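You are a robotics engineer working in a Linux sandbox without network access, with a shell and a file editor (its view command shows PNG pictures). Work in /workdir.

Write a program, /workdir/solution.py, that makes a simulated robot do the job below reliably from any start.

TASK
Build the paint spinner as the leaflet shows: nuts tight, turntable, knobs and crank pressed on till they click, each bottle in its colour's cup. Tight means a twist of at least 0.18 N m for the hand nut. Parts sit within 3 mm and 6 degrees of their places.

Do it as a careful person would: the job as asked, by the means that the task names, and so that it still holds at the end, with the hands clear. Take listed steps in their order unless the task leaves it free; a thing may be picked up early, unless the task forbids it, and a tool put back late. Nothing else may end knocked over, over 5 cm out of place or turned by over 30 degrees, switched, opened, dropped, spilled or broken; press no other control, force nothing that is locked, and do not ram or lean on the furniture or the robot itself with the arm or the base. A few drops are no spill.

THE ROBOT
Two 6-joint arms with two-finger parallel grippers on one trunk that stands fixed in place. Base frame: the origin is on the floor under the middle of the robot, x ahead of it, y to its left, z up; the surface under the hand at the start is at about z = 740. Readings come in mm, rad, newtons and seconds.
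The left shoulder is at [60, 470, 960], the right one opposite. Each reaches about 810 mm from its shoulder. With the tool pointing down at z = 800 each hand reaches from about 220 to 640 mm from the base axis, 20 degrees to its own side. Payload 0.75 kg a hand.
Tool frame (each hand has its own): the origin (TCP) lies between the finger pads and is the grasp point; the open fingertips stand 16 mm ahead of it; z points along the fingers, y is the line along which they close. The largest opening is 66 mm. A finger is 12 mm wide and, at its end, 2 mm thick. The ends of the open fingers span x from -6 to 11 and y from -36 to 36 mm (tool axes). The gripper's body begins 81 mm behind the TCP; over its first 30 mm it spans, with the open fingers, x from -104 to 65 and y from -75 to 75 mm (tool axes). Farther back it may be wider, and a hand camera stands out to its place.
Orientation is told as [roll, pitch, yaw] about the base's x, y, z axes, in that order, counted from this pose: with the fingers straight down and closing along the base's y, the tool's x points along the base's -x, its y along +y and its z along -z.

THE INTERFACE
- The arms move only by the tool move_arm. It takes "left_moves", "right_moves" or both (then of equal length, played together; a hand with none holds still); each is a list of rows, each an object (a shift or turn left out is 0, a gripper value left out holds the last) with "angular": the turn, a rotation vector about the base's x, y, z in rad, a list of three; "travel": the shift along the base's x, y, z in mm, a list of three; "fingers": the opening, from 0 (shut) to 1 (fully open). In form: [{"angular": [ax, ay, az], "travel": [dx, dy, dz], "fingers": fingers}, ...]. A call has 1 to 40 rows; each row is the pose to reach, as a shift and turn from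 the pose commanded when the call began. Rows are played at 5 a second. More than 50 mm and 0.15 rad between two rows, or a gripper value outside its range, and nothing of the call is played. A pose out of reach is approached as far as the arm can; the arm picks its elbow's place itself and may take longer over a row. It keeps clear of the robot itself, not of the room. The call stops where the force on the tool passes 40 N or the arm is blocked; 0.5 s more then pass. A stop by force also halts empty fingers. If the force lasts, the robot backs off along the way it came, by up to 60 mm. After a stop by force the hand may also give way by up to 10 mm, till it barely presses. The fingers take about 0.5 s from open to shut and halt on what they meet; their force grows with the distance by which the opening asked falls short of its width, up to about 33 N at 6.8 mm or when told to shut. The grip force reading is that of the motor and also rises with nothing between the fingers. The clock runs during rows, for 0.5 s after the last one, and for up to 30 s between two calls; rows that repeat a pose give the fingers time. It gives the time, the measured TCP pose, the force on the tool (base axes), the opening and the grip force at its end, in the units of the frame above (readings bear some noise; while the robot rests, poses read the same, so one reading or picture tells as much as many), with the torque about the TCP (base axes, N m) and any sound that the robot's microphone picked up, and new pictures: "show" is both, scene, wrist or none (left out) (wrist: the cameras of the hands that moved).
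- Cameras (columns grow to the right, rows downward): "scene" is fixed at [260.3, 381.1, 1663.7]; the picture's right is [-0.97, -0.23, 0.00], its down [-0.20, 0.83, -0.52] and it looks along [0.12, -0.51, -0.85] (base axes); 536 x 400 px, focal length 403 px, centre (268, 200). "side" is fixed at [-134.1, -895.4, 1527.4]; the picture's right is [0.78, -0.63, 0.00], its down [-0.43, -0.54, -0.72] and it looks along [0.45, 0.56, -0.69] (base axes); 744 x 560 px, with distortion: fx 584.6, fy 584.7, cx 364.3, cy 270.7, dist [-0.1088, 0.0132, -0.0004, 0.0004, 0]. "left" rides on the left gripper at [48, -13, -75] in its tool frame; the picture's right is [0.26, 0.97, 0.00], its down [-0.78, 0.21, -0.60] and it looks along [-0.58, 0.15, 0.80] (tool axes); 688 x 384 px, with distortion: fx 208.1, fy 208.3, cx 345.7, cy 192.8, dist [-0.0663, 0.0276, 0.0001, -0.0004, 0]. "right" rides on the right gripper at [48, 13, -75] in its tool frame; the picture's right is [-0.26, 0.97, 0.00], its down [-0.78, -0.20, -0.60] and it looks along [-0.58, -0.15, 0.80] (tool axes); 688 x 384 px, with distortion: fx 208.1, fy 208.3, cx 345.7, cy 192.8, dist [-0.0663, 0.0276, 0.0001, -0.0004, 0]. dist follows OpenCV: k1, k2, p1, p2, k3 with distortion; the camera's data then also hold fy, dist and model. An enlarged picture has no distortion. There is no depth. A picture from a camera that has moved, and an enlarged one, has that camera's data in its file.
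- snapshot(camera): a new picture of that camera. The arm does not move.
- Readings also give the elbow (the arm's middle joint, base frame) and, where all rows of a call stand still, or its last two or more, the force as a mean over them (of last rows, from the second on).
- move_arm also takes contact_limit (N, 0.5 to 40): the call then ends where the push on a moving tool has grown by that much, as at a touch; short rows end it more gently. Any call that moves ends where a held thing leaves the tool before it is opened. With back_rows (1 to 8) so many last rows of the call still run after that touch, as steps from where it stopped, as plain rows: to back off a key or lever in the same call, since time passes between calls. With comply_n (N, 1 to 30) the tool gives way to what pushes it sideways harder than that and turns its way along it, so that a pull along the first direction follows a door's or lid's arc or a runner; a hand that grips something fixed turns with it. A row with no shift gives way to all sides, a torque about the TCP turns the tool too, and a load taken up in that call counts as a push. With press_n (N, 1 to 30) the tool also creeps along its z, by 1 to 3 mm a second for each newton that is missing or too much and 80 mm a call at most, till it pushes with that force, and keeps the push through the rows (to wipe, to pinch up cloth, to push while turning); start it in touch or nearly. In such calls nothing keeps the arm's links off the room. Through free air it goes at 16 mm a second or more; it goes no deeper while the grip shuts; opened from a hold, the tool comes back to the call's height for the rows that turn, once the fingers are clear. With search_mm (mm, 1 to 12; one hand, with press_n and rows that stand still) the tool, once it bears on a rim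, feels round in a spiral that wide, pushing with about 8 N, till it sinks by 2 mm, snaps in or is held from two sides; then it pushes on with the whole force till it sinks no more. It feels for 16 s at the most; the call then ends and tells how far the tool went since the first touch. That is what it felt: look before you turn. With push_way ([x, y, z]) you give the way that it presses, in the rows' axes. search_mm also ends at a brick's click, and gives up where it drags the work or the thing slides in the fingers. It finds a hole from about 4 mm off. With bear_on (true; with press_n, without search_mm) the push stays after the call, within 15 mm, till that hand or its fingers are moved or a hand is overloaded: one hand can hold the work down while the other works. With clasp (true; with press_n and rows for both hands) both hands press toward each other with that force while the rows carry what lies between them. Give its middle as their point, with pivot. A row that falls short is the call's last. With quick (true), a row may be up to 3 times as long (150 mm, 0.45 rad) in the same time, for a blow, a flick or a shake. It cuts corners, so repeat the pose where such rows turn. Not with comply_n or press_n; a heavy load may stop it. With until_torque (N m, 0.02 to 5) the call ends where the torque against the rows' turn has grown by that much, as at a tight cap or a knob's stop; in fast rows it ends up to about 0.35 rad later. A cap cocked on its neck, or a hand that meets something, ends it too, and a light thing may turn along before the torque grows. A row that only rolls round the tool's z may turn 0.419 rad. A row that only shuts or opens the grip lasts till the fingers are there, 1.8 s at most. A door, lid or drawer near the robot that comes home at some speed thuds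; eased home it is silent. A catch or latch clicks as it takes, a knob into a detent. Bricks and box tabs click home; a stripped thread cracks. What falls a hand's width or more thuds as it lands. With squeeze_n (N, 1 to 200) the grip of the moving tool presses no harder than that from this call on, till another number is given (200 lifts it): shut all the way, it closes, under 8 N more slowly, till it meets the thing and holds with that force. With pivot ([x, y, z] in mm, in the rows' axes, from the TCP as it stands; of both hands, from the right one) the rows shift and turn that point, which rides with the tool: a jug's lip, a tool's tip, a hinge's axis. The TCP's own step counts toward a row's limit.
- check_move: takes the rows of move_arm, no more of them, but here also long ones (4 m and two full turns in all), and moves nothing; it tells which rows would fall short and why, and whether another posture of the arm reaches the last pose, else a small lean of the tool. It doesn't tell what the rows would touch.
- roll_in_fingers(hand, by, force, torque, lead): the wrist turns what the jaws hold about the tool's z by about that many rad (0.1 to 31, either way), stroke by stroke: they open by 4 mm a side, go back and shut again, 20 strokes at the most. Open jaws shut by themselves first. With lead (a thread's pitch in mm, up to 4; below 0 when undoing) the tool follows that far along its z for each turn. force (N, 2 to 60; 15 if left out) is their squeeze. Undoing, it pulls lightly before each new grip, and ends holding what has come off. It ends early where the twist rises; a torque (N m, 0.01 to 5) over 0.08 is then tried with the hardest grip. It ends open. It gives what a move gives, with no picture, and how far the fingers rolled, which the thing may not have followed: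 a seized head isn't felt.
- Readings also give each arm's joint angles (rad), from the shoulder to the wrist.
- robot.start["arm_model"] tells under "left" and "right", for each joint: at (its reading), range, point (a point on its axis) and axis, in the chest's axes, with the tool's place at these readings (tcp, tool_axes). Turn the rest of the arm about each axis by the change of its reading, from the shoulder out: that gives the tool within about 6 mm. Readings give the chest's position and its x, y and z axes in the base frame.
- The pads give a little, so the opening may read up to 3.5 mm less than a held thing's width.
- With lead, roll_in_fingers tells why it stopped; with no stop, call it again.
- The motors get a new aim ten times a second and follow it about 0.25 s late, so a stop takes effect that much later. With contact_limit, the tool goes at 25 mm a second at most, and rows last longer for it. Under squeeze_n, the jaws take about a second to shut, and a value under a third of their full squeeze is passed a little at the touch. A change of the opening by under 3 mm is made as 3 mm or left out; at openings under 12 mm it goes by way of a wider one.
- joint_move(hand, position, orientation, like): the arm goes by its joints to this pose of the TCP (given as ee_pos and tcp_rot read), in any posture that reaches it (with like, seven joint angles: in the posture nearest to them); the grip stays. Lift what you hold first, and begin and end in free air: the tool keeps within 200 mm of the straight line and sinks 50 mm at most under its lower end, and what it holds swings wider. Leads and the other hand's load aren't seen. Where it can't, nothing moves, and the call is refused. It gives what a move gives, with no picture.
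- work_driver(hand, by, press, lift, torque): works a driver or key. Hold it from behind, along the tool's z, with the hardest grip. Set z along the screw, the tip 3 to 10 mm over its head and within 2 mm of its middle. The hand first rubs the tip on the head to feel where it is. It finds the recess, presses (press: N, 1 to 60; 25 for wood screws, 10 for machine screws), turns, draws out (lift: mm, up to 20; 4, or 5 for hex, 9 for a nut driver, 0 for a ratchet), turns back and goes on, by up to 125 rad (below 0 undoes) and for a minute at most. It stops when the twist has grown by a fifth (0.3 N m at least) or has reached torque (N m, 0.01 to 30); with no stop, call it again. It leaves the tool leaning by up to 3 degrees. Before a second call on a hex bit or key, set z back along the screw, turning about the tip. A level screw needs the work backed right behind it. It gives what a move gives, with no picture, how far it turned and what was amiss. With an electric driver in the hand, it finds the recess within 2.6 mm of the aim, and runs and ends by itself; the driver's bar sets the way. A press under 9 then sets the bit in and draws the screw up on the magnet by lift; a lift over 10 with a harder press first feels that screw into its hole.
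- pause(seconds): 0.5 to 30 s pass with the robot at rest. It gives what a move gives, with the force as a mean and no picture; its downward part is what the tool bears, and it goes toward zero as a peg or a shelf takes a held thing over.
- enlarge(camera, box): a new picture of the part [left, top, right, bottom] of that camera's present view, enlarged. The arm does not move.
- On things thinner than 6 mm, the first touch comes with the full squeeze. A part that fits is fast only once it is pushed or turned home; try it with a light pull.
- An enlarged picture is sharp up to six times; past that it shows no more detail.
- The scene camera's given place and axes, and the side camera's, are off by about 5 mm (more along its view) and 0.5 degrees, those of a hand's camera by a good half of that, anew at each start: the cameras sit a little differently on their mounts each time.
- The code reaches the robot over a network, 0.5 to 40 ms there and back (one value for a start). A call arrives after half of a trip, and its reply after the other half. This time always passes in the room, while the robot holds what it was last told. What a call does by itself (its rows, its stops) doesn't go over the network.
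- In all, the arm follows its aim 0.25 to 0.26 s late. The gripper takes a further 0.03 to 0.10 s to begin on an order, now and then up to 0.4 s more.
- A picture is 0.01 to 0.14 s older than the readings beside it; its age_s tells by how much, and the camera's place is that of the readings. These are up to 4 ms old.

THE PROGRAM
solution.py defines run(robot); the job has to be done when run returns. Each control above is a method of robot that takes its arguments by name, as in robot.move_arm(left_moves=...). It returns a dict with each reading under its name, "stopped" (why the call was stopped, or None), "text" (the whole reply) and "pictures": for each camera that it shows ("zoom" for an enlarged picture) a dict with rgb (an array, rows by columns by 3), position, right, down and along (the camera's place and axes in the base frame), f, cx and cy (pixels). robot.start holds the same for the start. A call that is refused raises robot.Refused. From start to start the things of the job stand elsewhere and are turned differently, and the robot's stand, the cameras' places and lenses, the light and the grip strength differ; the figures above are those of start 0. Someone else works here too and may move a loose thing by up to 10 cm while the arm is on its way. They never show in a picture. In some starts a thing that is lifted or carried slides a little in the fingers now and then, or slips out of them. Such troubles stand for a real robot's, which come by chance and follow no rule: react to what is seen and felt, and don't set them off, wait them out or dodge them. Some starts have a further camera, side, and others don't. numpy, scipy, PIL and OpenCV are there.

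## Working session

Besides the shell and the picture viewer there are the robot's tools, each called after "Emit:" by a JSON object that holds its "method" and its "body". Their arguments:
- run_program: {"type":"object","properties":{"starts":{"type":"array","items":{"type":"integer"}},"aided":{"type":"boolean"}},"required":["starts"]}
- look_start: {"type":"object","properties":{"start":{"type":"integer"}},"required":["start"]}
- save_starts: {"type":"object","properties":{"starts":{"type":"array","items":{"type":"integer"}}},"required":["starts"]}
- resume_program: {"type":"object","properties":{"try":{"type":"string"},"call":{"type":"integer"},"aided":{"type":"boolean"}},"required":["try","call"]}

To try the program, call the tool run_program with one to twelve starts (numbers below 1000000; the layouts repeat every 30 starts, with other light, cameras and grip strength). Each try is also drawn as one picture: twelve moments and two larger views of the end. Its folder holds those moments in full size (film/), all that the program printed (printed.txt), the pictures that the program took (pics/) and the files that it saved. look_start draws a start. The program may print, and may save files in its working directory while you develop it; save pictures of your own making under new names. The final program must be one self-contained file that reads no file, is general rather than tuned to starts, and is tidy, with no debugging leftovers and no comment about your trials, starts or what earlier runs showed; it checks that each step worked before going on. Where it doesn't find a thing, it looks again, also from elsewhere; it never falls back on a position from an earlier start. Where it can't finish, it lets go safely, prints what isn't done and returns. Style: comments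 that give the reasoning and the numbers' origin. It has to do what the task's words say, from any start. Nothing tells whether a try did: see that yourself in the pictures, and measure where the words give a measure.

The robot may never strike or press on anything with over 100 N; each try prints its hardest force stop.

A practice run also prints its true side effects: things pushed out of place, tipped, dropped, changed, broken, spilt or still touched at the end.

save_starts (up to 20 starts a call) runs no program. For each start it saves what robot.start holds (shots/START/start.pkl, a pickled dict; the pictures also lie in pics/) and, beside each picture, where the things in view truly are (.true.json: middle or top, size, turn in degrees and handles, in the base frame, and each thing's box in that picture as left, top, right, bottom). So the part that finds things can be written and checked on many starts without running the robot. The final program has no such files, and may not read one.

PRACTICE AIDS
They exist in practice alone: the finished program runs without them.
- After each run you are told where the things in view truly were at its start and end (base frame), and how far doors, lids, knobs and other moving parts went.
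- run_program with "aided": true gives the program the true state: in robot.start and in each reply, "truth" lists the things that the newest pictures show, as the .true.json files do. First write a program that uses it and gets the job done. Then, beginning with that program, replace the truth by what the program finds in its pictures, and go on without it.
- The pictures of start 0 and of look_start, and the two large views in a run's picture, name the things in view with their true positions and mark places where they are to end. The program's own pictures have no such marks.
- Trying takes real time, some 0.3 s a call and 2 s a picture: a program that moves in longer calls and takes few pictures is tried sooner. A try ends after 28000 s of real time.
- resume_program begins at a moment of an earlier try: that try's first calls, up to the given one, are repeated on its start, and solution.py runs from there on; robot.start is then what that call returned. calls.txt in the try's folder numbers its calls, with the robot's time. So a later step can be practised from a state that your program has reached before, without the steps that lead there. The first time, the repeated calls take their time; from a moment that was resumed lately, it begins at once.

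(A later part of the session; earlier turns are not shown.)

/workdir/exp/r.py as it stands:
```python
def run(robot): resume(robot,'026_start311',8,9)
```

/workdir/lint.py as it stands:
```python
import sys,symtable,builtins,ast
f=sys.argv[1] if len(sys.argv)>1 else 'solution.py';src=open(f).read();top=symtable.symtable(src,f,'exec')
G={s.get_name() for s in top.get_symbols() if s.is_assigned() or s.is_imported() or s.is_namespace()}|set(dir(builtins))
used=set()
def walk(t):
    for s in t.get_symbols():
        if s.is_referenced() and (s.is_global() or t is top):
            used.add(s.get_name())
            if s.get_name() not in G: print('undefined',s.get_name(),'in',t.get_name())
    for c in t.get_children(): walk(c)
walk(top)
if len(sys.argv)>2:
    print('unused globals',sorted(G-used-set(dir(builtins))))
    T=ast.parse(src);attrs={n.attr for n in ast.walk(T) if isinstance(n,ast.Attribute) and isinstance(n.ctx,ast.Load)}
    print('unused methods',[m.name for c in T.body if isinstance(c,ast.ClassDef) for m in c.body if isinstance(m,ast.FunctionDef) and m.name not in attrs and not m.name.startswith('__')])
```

```bash
cd /workdir && wc -l src/*.py && cat res.sh final.sh build.sh
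```

```text
   119 src/a_geom.py
   182 src/b_shape.py
   264 src/c_arm.py
   149 src/c_parts.py
   267 src/d_see.py
    83 src/e_cal.py
    50 src/f_start.py
   132 src/g_find.py
   143 src/h_room.py
   221 src/i_plan.py
   222 src/j_bench.py
   234 src/k_hands.py
   520 src/l_job.py
  2586 total
#!/bin/bash
# res.sh run checkpoint [last]: builds a solution that resumes there, prints the call number
cd /workdir; echo "def run(robot): resume(robot,'$1',$2,${3:-99})" > exp/r.py; ./build.sh exp/dbg.py exp/r.py; grep "CHECKPOINT $2$" runs/$1/log.txt
#!/bin/bash
# tidy build: src without the note/overlay lines
cd /workdir; cat $(cat src/ORDER) > solution.py
python3 - <<'P'
import ast
src=open('solution.py').read();lines=src.split('\n');drop=set()
for n in ast.walk(ast.parse(src)):
    if isinstance(n,ast.Expr) and isinstance(n.value,ast.Call) and getattr(n.value.func,'id','') in('note','overlay'):
        drop|=set(range(n.lineno-1,n.end_lineno))
lines=[l for k,l in enumerate(lines) if k not in drop]
for n in ast.walk(ast.parse('\n'.join(lines))):
    if isinstance(n,ast.ExceptHandler) and n.name and not any(isinstance(m,ast.Name) and m.id==n.name for m in ast.walk(n)):
        lines[n.lineno-1]=lines[n.lineno-1].replace(' as '+n.name,'')
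open('solution.py','w').write('\n'.join(lines))
P
python3 -m py_compile solution.py && python3 lint.py solution.py x && wc -l solution.py
#!/bin/bash
# usage: build.sh [experiment files...]
cd /workdir; cat $(cat src/ORDER) "$@" > solution.py; python3 -m py_compile solution.py && python3 lint.py && wc -l solution.py
```

```bash
cd /workdir && grep -n '^#' runs/028_start311/log.txt | cut -c1-220 | head -70
```

```text
1:# 846 0s CHECKPOINT 8
6:# 851 1470s see guard inspect 0.92 d [ 0.1   0.18 -0.06] [-2.73  2.01  2.11] at [653.76  12.25 746.05] tilt 4.41
7:# 851 1470s plan guard 7.04 left 4.41 50.66 [-64.48 -32.38  38.15] [506. -24. 746.]
10:# 854 1479s see guard grasp 0.10 d [0. 0. 0.] [0. 0. 0.] at [653.76  12.25 746.05] tilt 4.41
11:# 854 1479s mishap isn't where it was
18:# 861 1496s see base find_base_again 0.89 d [-0.3  -0.11  0.21] [ 0.55  0.63 -1.52]
23:# 866 1508s see guard inspect 0.72 d [-1.2  -4.42  0.29] [ 76.15 -30.73  -5.16] at [729.91 -18.47 740.89] tilt 0.18
24:# 866 1508s plan guard 27.59 right 0.14 49.61 [-66.3  -38.87  38.21] None
29:# 871 1530s see guard grasp 0.76 d [-0.41 -0.02 -0.29] [ 2.33 -3.34 -0.56] at [732.27 -21.83 740.27] tilt 0.44
38:# 880 1541s see guard check_load 0.74 d [ 0.18  0.33 -0.32] [  0.92   0.32 -10.76] at [737.54 -18.24 808.35] tilt 39.13
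43:# 886 1552s see base see_host 0.88 d [-0.02 -0.16 -0.03] [-0.94 -1.35  0.48]
44:# 886 1552s see bridge see_rider 0.94 d [-0.   -0.07  0.03] [-0.57  0.13  0.51] at [ 394.59 -330.89  782.85] tilt 0.22
45:# 887 1552s see guard check_load 0.94 d [-0.08 -0.03 -0.02] [-0.03 -0.08  0.15] at [ 500.47 -373.86  872.17] tilt 0.89
46:# 887 1552s mishap sits badly in the hand
47:# 888 1552s see guard check_load 0.94 d [-0.04  0.01 -0.  ] [-0.02 -0.01 -0.02] at [ 500.45 -373.87  872.15] tilt 0.93
60:# 901 1576s see base find_base_again 0.89 d [0.   0.05 0.  ] [ 1.73  1.23 -1.43]
63:# 904 1582s see guard inspect 0.89 d [-8.85  2.31  0.4 ] [ 0.22 -0.69  0.22] at [ 436.06 -556.14  750.26] tilt 8.81
64:# 904 1582s plan guard 0.01 right 8.81 9.50 [-48.43 -53.82  36.96] None
69:# 909 1589s see guard grasp 0.96 d [ 0.17 -0.04 -0.03] [-0.42  0.55  0.03] at [ 435.64 -555.59  750.29] tilt 8.64
77:# 917 1598s see guard check_load 0.88 d [ 0.75 -0.29  6.74] [-9.51  3.38  0.55] at [ 423.49 -552.77  777.83] tilt 7.93
82:# 923 1607s see base see_host 0.89 d [ 0.03 -0.09  0.09] [-0.23 -1.22  1.25]
83:# 923 1607s see bridge see_rider 0.95 d [-0.07 -0.05 -0.03] [-1.36  0.19  0.42] at [ 394.73 -330.72  783.08] tilt 0.26
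84:# 924 1607s see guard check_load 0.89 d [-0.58  0.81 -0.15] [-0.31  0.07 -3.6 ] at [ 437.24 -223.26  866.39] tilt 1.21
87:# 927 1610s see guard check_load 0.96 d [-0.06 -0.01  0.01] [-0.05  0.01  0.02] at [ 439.48 -339.66  831.26] tilt 0.81
94:# 933 1617s over [ 1.81  0.55 29.23] [-0.11 -0.42 -0.01]
98:# 937 1622s see guard check_load 0.96 d [ 0.04  0.03 -0.01] [ 0.03 -0.   -0.04] at [ 438.93 -339.49  798.54] tilt 0.19
99:# 938 1622s see spindle see_rider 0.90 d [-0.    0.01 13.5 ] [-0.28 -0.42  0.65] at [ 438.89 -339.34  749.95] tilt 0.17
100:# 938 1622s collar [ 0.03 -0.24 -2.69] [1.19 1.24 0.  ] [3.86 4.67 6.2 ]
105:# 942 1627s sunk [ 0.29 -1.06  0.8 ]
106:# 943 1627s see guard check_load 0.88 d [4.58 0.19 0.51] [-0.47  2.1   5.49] at [ 439.39 -338.63  794.91] tilt 4.36
107:# 944 1627s see spindle see_rider 0.89 d [  0.1   -0.03 -18.  ] [-0.16 -0.14 -0.02] at [ 438.73 -339.48  749.93] tilt 0.15
108:# 944 1627s collar [0.8  0.63 0.99] [0.37 0.13 0.  ] [3.08 3.24 6.2 ]
110:# 946 1629s see guard check_load 0.85 d [-4.54  0.45 -0.13] [ 0.14 -2.07 -5.6 ] at [ 435.85 -337.83  798.17] tilt 0.80
118:# 953 1638s sunk [ 0.68 -1.88  1.11]
119:# 954 1638s see guard check_load 0.87 d [ 4.58 -0.05  0.61] [-0.54  2.06  5.64] at [ 439.84 -338.64  795.56] tilt 4.52
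120:# 955 1638s see spindle see_rider 0.89 d [ 0.06  0.   -4.5 ] [-0.12  0.13  0.11] at [ 438.61 -339.35  750.04] tilt 0.14
121:# 955 1638s collar [1.37 0.46 0.54] [1.13 0.2  0.  ] [3.85 3.3  6.2 ]
123:# 957 1640s see guard check_load 0.86 d [-4.42  0.48 -0.02] [ 0.12 -1.92 -5.62] at [ 436.56 -337.58  798.83] tilt 1.50
128:# 961 1645s sunk [ 1.35 -0.23 -0.07]
129:# 962 1645s see guard check_load 0.96 d [ 0.85 -0.34  0.49] [-1.29  0.43  1.5 ] at [ 438.85 -338.97  790.51] tilt 1.25
130:# 963 1645s see spindle see_rider 0.91 d [0.03 0.01 0.  ] [ 0.02 -0.15 -0.08] at [ 438.63 -339.5   749.96] tilt 0.15
131:# 963 1645s collar [0.4  0.3  5.36] [-2.12 -2.75  0.  ] [0.8  0.78 6.2 ]
134:# 966 1649s seen on seat 0.96 [ 0.51  0.57 -0.09] [ 0.08 -0.05  0.03] [0.96]
```

```bash
cd /workdir && cat src/j_bench.py
```

```text
# ---------------------------------------------------------------------------------------------
# The work bench: what is known of it, looking, and moving the hands over it.
# ---------------------------------------------------------------------------------------------

GOOD_FIT, FAIR_FIT = 0.5, 0.4      # the lesser merit will do where the hand has felt that the part is
HOLLOW = 0.6        # the grip's hole is a quarter as bright as its rim, its shut end about as bright


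class Bench:
    def __init__(self, robot):
        self.robot = robot
        self.arms = self.right, self.left = Arm(robot, "right"), Arm(robot, "left")
        self.base = self.heights = self.usable = None
        self.parts, self.fitted = [], {}

    def survey_views(self, stagger=0.0):
        """Pictures of the whole work area, from above the leaflet's top. The parts lie within
        530 mm of the base to either side; the wall at the table's end is some 300 mm farther."""
        views = []
        for arm in self.arms:
            self.park(*(other for other in self.arms if other is not arm))
            rows = [y for y in self.base.M[1, 3] + stagger + np.arange(-420, 550, 120) if (y < 0) == (arm is self.right)]
            for k, y in enumerate(rows):
                for x in (290, 450, 610)[::(-1) ** k]:
                    way = np.array([x, y, 0]) - SHOULDER[arm.side] * (1, 1, 0)
                    reach = np.linalg.norm(way)
                    M = pose(hand_axes(heading(way), np.interp(reach, (250, 450, 560, 720), (-0.05, 0.05, 0.25, 0.35))),
                             SHOULDER[arm.side] + way * min(560 / reach, 1) + (0, 0, 60))
                    arm.swing_to(arm.joints_for(M), WIDE_OPEN)
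                    sight = arm.tool @ arm.mount[:, 3]
                    views.append(arm.look(sight[:3] + 370 * arm.tool[:3, :3] @ CLEAR_SIGHT, 340))
                    views[-1].note_wood()
        return views

    def survey(self):
        """Calibrates the arms, finds all parts and maps the table."""
        high_views, views = [], []
        self.base = self.fitted["base"] = Part("base", calibrate_arms(self.arms, high_views))
        for stagger in (0, 60):
            views += self.survey_views(stagger)
            chart = colour_chart(views, {SHAPES[kind].colour for kind in KIT} | {"wood", "mat"})
            self.parts = find_parts(views, chart, KIT, self.base, [self.base.points])
            if len(self.parts) == len(KIT):
                break
        self.heights = height_map(views + high_views, chart, self.things())
        self.usable = footprint(np.concatenate([part.points for part in self.things()]))    # surely on the table
        for part in self.parts:
            if part.kind == "bridge":
                self.usable &= ~footprint(part.points)                                     # it hides its rails

    def things(self, *without):
        return [part for part in [self.base] + self.parts if part not in without]

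    def room(self, *without):
        return Room(self.heights, self.things(*without, *(arm.load for arm in self.arms)))

    def in_front(self, part):
        """The shapes and poses of what may hide this part."""
        return [(other.shape, other.M) for other in self.things(part)
                if np.linalg.norm(other.middle - part.middle) < (other.shape.size + part.shape.size) / 2 + 90]

    def see(self, views, part, prior, loose=None, reach=0, least=GOOD_FIT, tipped=()):
        """Fits a part to these views, from up to reach mm off, and keeps the fit if it is good.
        Where it is poor, the looser prior gets a try, if need be from the tipped poses, and is
        believed if it fits clearly better."""
        shape, others, guess = part.shape, self.in_front(part), part.M
        coarse = lambda: views[0].shrunk(int(round(views[0].scale(part.middle) / np.clip(40 / shape.size, 0.6, 1.5))))
        if reach:
            guess = slide_into_place(coarse(), shape, guess, reach)[1]
        M = sharpen(views, shape, guess, prior, others)
        merit = merit_of(views, shape, M, others, 0.2)
        if merit < 0.8 and loose is not None:
            starts = [M, fit(views, shape, guess, loose, (40,) + COARSE, others)[0]]
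            if merit < GOOD_FIT:
                starts += best_of([slide_into_place(coarse(), shape, N, 5) for N in tipped], 4)
            for start in starts:
                N = sharpen(views, shape, sharpen(views, shape, start, loose, others), loose, others)
                other = merit_of(views, shape, N, others, 0.2)
                if other > merit + 0.1:
                    merit, M = other - 0.08, N
        if merit > least:
            part.put(M, part.carrier)
        return merit

    def moving_points(self, arm, opening=None):
        """Points on the hand and on what it holds, in the tool's frame."""
        points = hand_points(round(max(arm.width, opening or 0)))
        if arm.load is None:
            return points
        X = arm.load.shape.points
        return np.r_[points, with_margin(apply(arm.load.local, X[::len(X) // 600 + 1]), 2)]

    def travel(self, arm, goal, opening=None):
        """Takes the hand straight up, across and straight down to a pose, as low as there is room."""
        room, points, start = self.room(), self.moving_points(arm, opening), arm.tool
        droop = min(4 + gap(start, goal)[0] / 20, 14)       # a long move keeps less well to its way
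        routes = []
        for rise, pull in product((0, 12, 30, 55, 85, 120, 170, 230), (0, 0.25)):
            top = max(start[2, 3], goal[2, 3]) + rise
            ends = [raised(M, top - M[2, 3]) for M in (start, goal)]
            inner = [moved(M, np.r_[0, 0, 0, (SHOULDER[arm.side] - M[:3, 3]) * (pull, pull, 0)]) for M in ends]
            corners = [arm.joints_for(M) for M in ([ends[0], *inner, ends[1]] if pull else ends)]
            path = np.concatenate([np.linspace(a, b, int(abs(b - a).max() / 0.025) + 2) for a, b in zip(corners, corners[1:])])
            clear = room.clearance(np.array([raised(forward(arm.side, q), -droop) for q in path]), points).min()
            routes.append((min(clear, droop), ends, corners))
            if clear >= droop:
                break
        _, ends, corners = max(routes, key=lambda route: route[0])
        if ends[0][2, 3] > start[2, 3] + 1:
            arm.move(ends[0], 20)
        for q in corners[1:]:
            arm.swing_to(q, opening)
        if ends[1][2, 3] > goal[2, 3] + 1:
            arm.move(goal, 20)

    def park(self, *arms):
        for arm in arms:
            M = forward(arm.side, PARKED[arm.side])
            if gap(arm.tool, M)[0] > 60:
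                if self.heights is None:
                    arm.swing_to(PARKED[arm.side])
                else:
                    self.travel(arm, M)

    def use(self, arm):
        self.park(*(other for other in self.arms if other is not arm))
        return arm

    def nearer_arm(self, X):
        reach = [np.linalg.norm((X - SHOULDER[arm.side])[:2]) for arm in self.arms]
        return self.right if reach[0] < max(reach[1], 620) else self.left

    def look_from_above(self, arm, X, distance, yaws=(0, 0.6, -0.6, 1.2, -1.2), leans=(0.2, 0, 0.45, -0.2, 0.7)):
        """Takes the camera to the first of these viewpoints on X that the arm can reach."""
        room, bearing = self.room(), heading(X - SHOULDER[arm.side])
        poses = np.array([arm.viewpoint(X, distance + farther, hand_axes(bearing + yaw, lean))
                          for farther in (0, 50, 120) for yaw in yaws for lean in leans])
        good = within_range(arm.joints_for(poses)) & (room.clearance(raised(poses, -15), hand_points(WIDE_OPEN)) > 10)
        self.travel(arm, poses[good.argmax() if good.any() else -1], None if arm.load else WIDE_OPEN)

    def inspect(self, part):
        """Measures a loose part from close by. Tells whether it is still there."""
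        arm, shape = self.use(self.nearer_arm(part.middle)), part.shape
        self.look_from_above(arm, part.middle, 165 + shape.size / 3)
        view = arm.look(part.middle, 1.1 * shape.size + 45)
        merit = self.see([view], part, resting_belief(0.12), resting_belief(0.2, 5), 15, tipped=cocked(part.M))
        if merit < 0.65:
            other, M = recognise(view, part.kind, part.middle, 20)
            if other > max(merit, GOOD_FIT):
                merit = other
                part.put(M, None)
        if merit < GOOD_FIT:
            return False
        if part.kind == "bridge":
            return self.tell_roll(arm, part)
        # One picture tells a small part's tilt and height poorly, and most stand or lie level on the floor.
        axis, middle, others = part.M[:3, 2], part.middle, self.in_front(part)
        M = pose(swing(axis, unit(axis * (1, 1, 0)) if abs(axis[2]) < 0.5 else UPWARD) @ part.M[:3, :3])
        above = middle[2] + (apply(M, shape.points) - apply(M, shape.middle))[:, 2].min() - min(self.heights[cells(middle)], MAT)
        if above < 6:
            middle = view.at_height(view.project(middle), middle[2] - above)
        M = sharpen([view], shape, shift(*(middle - apply(M, shape.middle))) @ M, resting_belief(0.004, 1.5), others)
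        if merit_of([view], shape, M, others) > merit - (0.15 if gap(M, part.M)[1] < 0.12 else 0.04):
            part.put(M, None)
        if part.kind == "grip":
            self.tell_ends(arm, part)
        return True

    def look_along(self, arm, part, line, distance, leans):
        """Looks down on a part with the camera leaning along this line, either way."""
        yaw = wrap(heading(line) - heading(part.middle - SHOULDER[arm.side]), np.pi)
        self.look_from_above(arm, part.middle, distance, (yaw, 0.75 * yaw, yaw + np.pi), leans)

    def tell_roll(self, arm, part):
        """Only a slanting view across the bridge, with both ends in it, tells how it is rolled."""
        self.look_along(arm, part, part.M[:3, 1], 260, (0.35, 0.25, 0.5))
        view, shape, others = arm.look(part.middle, 230), part.shape, self.in_front(part)
        arm.look(apply(part.M, (SPINDLE_X, 0, 6)), 60)
        part.put(fit([view], shape, part.M, resting_belief(0.2, 10), COARSE, others)[0], None)
        return self.see([view], part, resting_belief(0.1, 5)) > GOOD_FIT

    def tell_ends(self, arm, part):
        """The crank's grip has nearly the same outline either way round, so look into one end."""
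        if abs(part.M[2, 2]) < 0.7:
            self.look_along(arm, part, part.M[:3, 2], 160, (0.6, 0.5, 0.75))
        view = arm.look(part.middle, 60)
        self.see([view], part, resting_belief(0.01, 1.5), reach=8)
        self.check_ends(view, part)

    def check_ends(self, view, part):
        """Turns the grip's pose end for end if the view shows its hole at the top or none at its foot."""
        seen = hollowness(view, part)
        note("ends", seen)
        if seen and (seen[1] < HOLLOW) == (seen[0] > 0):
            part.put(part.M @ pose(rx(np.pi), 2 * part.shape.middle), part.carrier)

    def views_round(self, X):
        """Four pictures of the table to some 200 mm round a place."""
        arm, views = self.use(self.nearer_arm(X)), []
        for corner in SPINS[3::6]:
            self.look_from_above(arm, X + 70 * corner[:3, 0], 380)
            views.append(arm.look(X + 20 * corner[:3, 0], 420))
        return views

    def locate(self, part):
        """Finds a loose part: where it was last seen, else round that place, else anywhere."""
        X, colour = np.r_[part.middle[:2], CHART_HEIGHT], part.shape.colour
        alike_in_colour = [other.points for other in self.parts if other is not part and other.shape.colour == colour]
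        cups = [apply(self.base.M, apply(shift(*place), SHAPES["knob"].points)) for place in CUPS.values()]
        for look in (None, lambda: self.views_round(X), self.survey_views, lambda: self.survey_views(60)):
            if look:
                views = look()
                chart = colour_chart(views, {colour, "wood", "mat"})
                found = find_parts(views, chart, [part.kind], self.base, alike_in_colour + cups, fallen=True)
                if not found:
                    continue
                part.put(found[0].M, None)
            if self.inspect(part):
                return
        raise Failure(f"the {part.kind} wasn't found")
```

```bash
cd /workdir && sed -n 1,270p src/l_job.py
```

```text
# ---------------------------------------------------------------------------------------------
# The job.
# ---------------------------------------------------------------------------------------------

CLICKS = ("turntable", "knob", "crank", "grip")
PECKED = ("grip", "bottle")         # a search that rubs would turn the crank, or tip a lightly held bottle
SEATED = 3.5                        # heights are known to about 2 mm, and no part can stick under 6 mm
SLID_OFF = 9.5                      # a hand that has strayed farther has left even the widest pin
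ON_TEETH = 13.0                     # a gear that stands on another's teeth is 6 to 10 mm above its seat
NUT_RUN, NUT_PITCH = 7.0, 1.0       # a nut drops on to its thread so far above its seat
LAST_STROKE = 0.4                   # rad: so little that the base, should it turn along, stays in place
TIGHT = 0.24                        # N m as read: the 0.18 asked for, and the 0.06 that the joints' friction may take
HARDEST = 0.31                      # at a little more, the fingers slip over the nut's lobes
EASY_REACH = 660.0                  # from a shoulder to a post: farther off, a nut gets under 90 degrees a stroke
SHOVE = 24.0                        # takes a small part past a peg that stands beside it
BASE_SHIFT = 32.0                   # leaves room, within the 50 mm allowed, for the base to wander during the work


def longest_run(good):
    """The start and the length of the longest stretch of true values round a ring."""
    edges = np.flatnonzero(np.diff(np.r_[0, good, good, 0]))
    return max(zip(edges[::2], edges[1::2] - edges[::2]), key=lambda run: run[1], default=(0, 0))


class Job(Builder):
    def __init__(self, robot):
        super().__init__(robot)
        self.missed, self.misfits = [], []      # this step's grasps that failed, and its moves that didn't seat the part

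    def peck(self, arm, step, goal):
        """Lowers the load at the likeliest places round the goal, one by one, till it enters.
        Returns how far above the goal it is held up."""
        places = np.c_[np.indices((17, 17)).reshape(2, -1).T / 2 - 4, np.zeros(17 ** 2)]
        chance, aim = np.exp(-(places ** 2).sum(1) / (2 * 1.6 ** 2)), goal      # sight is good to about 1.6 mm
        for _ in range(12):
            tried = (arm.tool - goal)[:3, 3] * (1, 1, 0)
            height = self.sink(arm, aim)
            note("pecked", tried, height)
            if height < step.entry - 5:
                return height
            chance *= 0.1 + ramp(np.linalg.norm(places - tried, axis=1), 0.5, 2)
            aim = offset(goal, places[chance.argmax()])
            arm.move(raised(aim, height + 13), 8)
            arm.approach(raised(aim, height + 3), 10 * UPWARD, tries=2)
        raise Mishap("won't go on")

    def work_in(self, arm, step, goal):
        """Lowers the load toward its seat, and feels for the way on where it catches. A part that
        has entered and then jams is only held crooked: it slides home as soon as it is let go."""
        clicks, pecked = self.clicks(), step.kind.endswith(PECKED)
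        height = self.peck(arm, step, goal) if pecked else self.sink(arm, goal)
        note("sunk", height, (arm.tool - goal)[:2, 3])
        seat_level = goal[2, 3] + np.clip(height - step.entry, 0, 4)        # a touch on the rim tells that best
        left = lambda: arm.tool[2, 3] - seat_level
        for _ in range(3):
            if (before := left()) > step.free and not pecked:
                arm.feel_round(3)
                note("searched", left())
                if aside(arm.tool, goal) > SLID_OFF:
                    raise Mishap("has slid off")
            if left() > before - 1.5:
                break
        if height > step.free and left() > step.entry - 20 and self.clicks() == clicks:
            self.check_load(arm)            # the hand also sinks when its load swings between the pads
            if tilt_of(arm.load.M) > 0.14:
                raise Mishap("has tipped in the fingers")
        if left() > max(step.free, step.entry - 8):
            raise Mishap("won't go on")
        if step.kind in MESHING:
            seat = pose(goal[:3, :3], raised(arm.tool, -left())[:3, 3]) @ arm.load.local
            for turn in np.radians((12, -12, 18, 6, -6)):
                if SEATED < left() < ON_TEETH:
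                    turned = seat @ pose(rz(turn)) @ inv(arm.load.local)
                    arm.move(raised(arm.tool, 4), 4)            # else the other gear would turn along
                    arm.move(raised(turned, left()), 8)
                    self.sink(arm, turned)
                    note("turned", left())

    def lower_guard(self, arm, step, goal):
        """The guard tilts in the fingers sooner than hold the hand up, so only sight tells where
        it is: the spindle, and with it the collar, shows through its hole."""
        guard, hover = arm.load, step.entry + 3
        self.sink(arm, raised(goal, hover), 0)
        for attempt in range(4):
            self.check_load(arm)
            view = arm.look(guard.M[:3, 3], 70)
            self.see_rider(view, self.fitted["spindle"])
            eye, collar = apply(inv(guard.M), [view.eye, apply(self.base.M, (SPINDLE_X, PIN_Y, BRIDGE_TOP + step.entry))])
            seen_at = lambda z: collar + (eye - collar) * (z - collar[2]) / (eye - collar)[2]
            note("collar", collar, seen_at(0), seen_at(step.entry))
            if attempt and np.linalg.norm(seen_at(step.entry)[:2]) < 2.2:
                return
            target = apply(guard.M, seen_at(0) if attempt else collar)      # a guard that isn't down lies on the collar
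            if attempt:
                arm.move(raised(goal, hover + 5), 6)
                self.check_load(arm)
            goal = offset(goal, (target - (goal @ guard.local)[:3, 3]) * (1, 1, 0))
            arm.approach(raised(goal, hover), 8 * UPWARD, within=0.6)
            self.sink(arm, goal, 1)
            note("sunk", (arm.tool - goal)[:3, 3])
        raise Mishap("won't go on")

    def press(self, arm, clicks):
        """Pushes down ever harder till there are more clicks than these, or the robot would soon stop."""
        start = arm.tool
        for force in (12, 17, 21, 24, 27, 29, 31, 31):
            if self.clicks() > clicks:
                break
            if gap(arm.tool, start)[0] > SLID_OFF + 3:      # it also has a little way to go down
                raise Mishap("has slid off")
            arm.push(force)
        note("pressed", arm.force, arm.clicks)
        arm.bear(4)

    def handiest(self, room, X, depth, opening, closing):
        """The arm, the tool's pose and the cost with which the place X lies so far ahead of the TCP,
        if it can be with the fingers closing along this line."""
        tools = np.array([pose(hand_axes(k * SPIN, lean), X) @ shift(-1, 0, -depth)
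                          for lean in (0, 0.17, 0.35, 0.52) for k in range(len(SPINS))])
        costs = np.array([effort(arm, room, tools, opening) for arm in self.arms])
        costs += 15 * (1 + tools[:, 2, 2]) - 6 * abs(tools[:, :3, 1] @ closing)
        k, best = np.unravel_index(costs.argmin(), costs.shape)
        return self.arms[k], tools[best], costs.min()

    def hover_over(self, part, X, depth, opening, closing=(0, 0, 0)):
        """Takes a hand to above its handiest pose on a part, measures that part, and returns the arm and the pose."""
        arm, tool, _ = self.handiest(self.room(part), X, depth, opening, closing)
        hold = inv(part.M) @ tool
        self.travel(self.use(arm), raised(tool, 35), WIDE_OPEN)
        self.see_host(arm, part, X)
        arm.fingers(opening, 33)
        return arm, part.M @ hold

    def press_with_tips(self, part, clicks):
        """Presses on the middle of a part's top with shut fingers."""
        X = part.shape.points
        arm, goal = self.hover_over(part, apply(part.M, UPWARD * X[np.hypot(X[:, 0], X[:, 1]) < 3, 2].max()), TIP, 0)
        arm.approach(raised(goal, 8), 10 * UPWARD)
        self.sink(arm, goal, 6)
        self.press(arm, clicks)
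        arm.move(raised(arm.tool, 35), 8)
        arm.fingers(WIDE_OPEN)

    def slide_base(self, place):
        """Draws the bare base to a place. Its middle pin is slippery, so one finger has to be behind it."""
        if np.linalg.norm(way := place - self.base.middle) < 8:
            return
        arm, goal = self.hover_over(self.base, apply(self.base.M, (DOUBLE_X, PIN_Y, PIN_TOP - 8)), 6, 24, unit(way))
        arm.approach(raised(goal, 24), 10 * UPWARD, within=1.5, tries=2)
        arm.move(goal, 5)
        arm.fingers(0)
        if abs(arm.width - 5) > 3:
            raise Mishap("wasn't between the fingers")
        arm.move(offset(arm.tool, (place - self.base.middle) * (1, 1, 0)), 4)
        arm.fingers(24)
        arm.move(raised(arm.tool, 35), 8)
        self.find_base_again(arm)

    def draw_base_near(self):
        """Where a post is nearly out of reach, slides the base a little nearer over bare table."""
        posts, points = apply(self.base.M, [(x, PIN_Y, 0) for x in (-POST_X, POST_X)]), self.base.points
        reach = lambda way: max(min(np.linalg.norm((X + way - shoulder)[:2]) for shoulder in SHOULDER.values()) for X in posts)
        bare = distance_to(self.room(self.base).heights > TABLE) > 8
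        ways = [way for way in np.r_[SPINS[:, :3, 0], SPINS[:, :3, 0] / 2] * BASE_SHIFT if bare[cells(points + way)].all()]
        if reach(0) > EASY_REACH and ways:
            place = self.base.middle + min(ways + [0], key=reach)
            note("draw base", reach(0), reach(place - self.base.middle), place - self.base.middle)
            self.persist("base", lambda: self.slide_base(place))

    def seat_of(self, part, step):
        """The pose of a part on its seat, turned as it is now; for a nut, at the top of its thread."""
        turn = heading((inv(self.base.M) @ part.M)[:3, 0]) * (step.kind != "bridge")
        return pose(self.base.M[:3, :3] @ rz(turn),
                    apply(self.fitted[step.host].M, step.seat) + UPWARD * NUT_RUN * (step.kind == "nut"))

    def height_seen(self, arm, part, step):
        """How far above its seat a part is seen that the hand has let go; infinite if it isn't there.
        The bridge may hang on either post, and its ends only show from farther up."""
        shape, long = part.shape, step.kind == "bridge"
        most = max((part.M - self.seat_of(part, step))[2, 3], 0)
        for from_above in (False, True)[long:]:
            if from_above:
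                self.look_from_above(self.use(arm), part.middle, 170 + shape.size / 3)
                self.see_base(arm.look())
                most = step.entry
            seat, others, tried = self.seat_of(part, step), self.in_front(part), []
            view = arm.look(apply(raised(seat, most / 2), shape.middle), 1.1 * shape.size + 25 + most / 2)
            for height, tip in product(np.arange(0, most + 2, 3), (0, -1, 1) if long else [0]):
                guess = raised(seat, height) @ pose(ry(tip * min(height, most - height) / POST_X))
                M = sharpen([view], shape, guess, belief((0.01, 0.01, 0.1), 1), others)
                tried.append((merit_of([view], shape, M, others, 0.2) - 0.05 * (height > 0), M))
            merit, M = max(tried, key=lambda t: t[0])
            miss = difference(M, seat)
            level = np.linalg.norm(miss[:2]) < (0.1 if long else min(0.1, 8 / shape.size))
            note("seen on seat", merit, miss[3:], np.degrees(miss[:3]), np.array([t[0] for t in tried]))
            overlay(view, [(shape, M)], "seat " + part.kind, others)
            if merit > FAIR_FIT and np.linalg.norm(miss[3:5]) < 3 and level:
                part.put(M, self.base)
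                if miss[5] < SEATED or from_above:
                    return miss[5]
        return np.inf

    def comes_free(self, arm):
        """Lifts the load a little, unless it has left the hand or sticks where it is."""
        if arm.lost_load():
            return False
        before = arm.tool
        arm.move(raised(before, 15), 5)
        if arm.force[2] > -1.5 * TOUCH:
            return True
        arm.move(before, 5)
        return False

    def insert(self, arm, step):
        """Brings the load on to its seat, or well on the way, and lets it go."""
        goal, clicks = self.bring_over(arm, step), self.clicks()
        note("over", (arm.tool - goal)[:3, 3], np.degrees(difference(arm.tool, goal)[:3]))
        try:
            if step.kind == "dish":
                self.sink(arm, goal, 0.5)
                self.check_load(arm)
            elif step.kind == "guard":
                self.lower_guard(arm, step, goal)
            else:
                self.work_in(arm, step, goal)
            if step.kind in CLICKS:
                self.press(arm, clicks)
        except Mishap as mishap:
            note("insert:", mishap)
            if self.clicks() == clicks and self.comes_free(arm):
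                raise
        self.let_go(arm, self.base)

    def bring_home(self, part, step, arm, hold, clicks):
        """Checks that a part which has been let go is on its seat, and helps it on where it isn't."""
        for attempt in range(4):
            height = self.height_seen(arm, part, step)
            if self.clicks() > clicks if step.kind in CLICKS and attempt < 2 else height < SEATED:
                if step.kind in CLICKS and self.clicks() == clicks:
                    print(f"The {step.kind} is pressed on and looks seated, but no click was heard.")
                part.put(self.seat_of(part, step), self.base)
                return
            if height > step.entry or GRIPS[step.kind].radius or attempt == 3:
                break
            if step.kind in CLICKS:
                self.press_with_tips(part, clicks)
            else:
                self.grasp(arm, part, hold)
                self.work_in(arm, step._replace(free=SEATED) if attempt else step, raised(arm.tool, -height))
                self.let_go(arm, self.base)
        part.put(part.M, None)
        raise Mishap("isn't on its seat")

    def clicks(self):
        return sum(arm.clicks for arm in self.arms)

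    def stroke_for(self, nut, seat):
        """The arm, the hold and the range of turns about the post that give a long and easy stroke."""
        G, own = holds("nut")
        G, room, options = raised(G, 2.5) @ shift(x=1), self.room(nut), []
        poses = np.array([seat @ pose(rz(a)) for a in np.radians(range(0, 360, 5))])[None] @ G[:, None]
        for arm in self.arms:
            q = arm.joints_for(poses.reshape(-1, 4, 4)).reshape(len(G), -1, 6)
            steady = (q[..., 1] < 1.15) & (q[..., 4] > 0.4)         # well off the shoulder's end and a straight wrist
            efforts = np.where(steady, effort(arm, room, poses, opening_for("nut"), 40), np.inf)
            for (hold, cost, ring), most in product(zip(G, own, efforts), (2.5, 4.5)):
                first, count = longest_run(ring < most)
                if count > 5:
```

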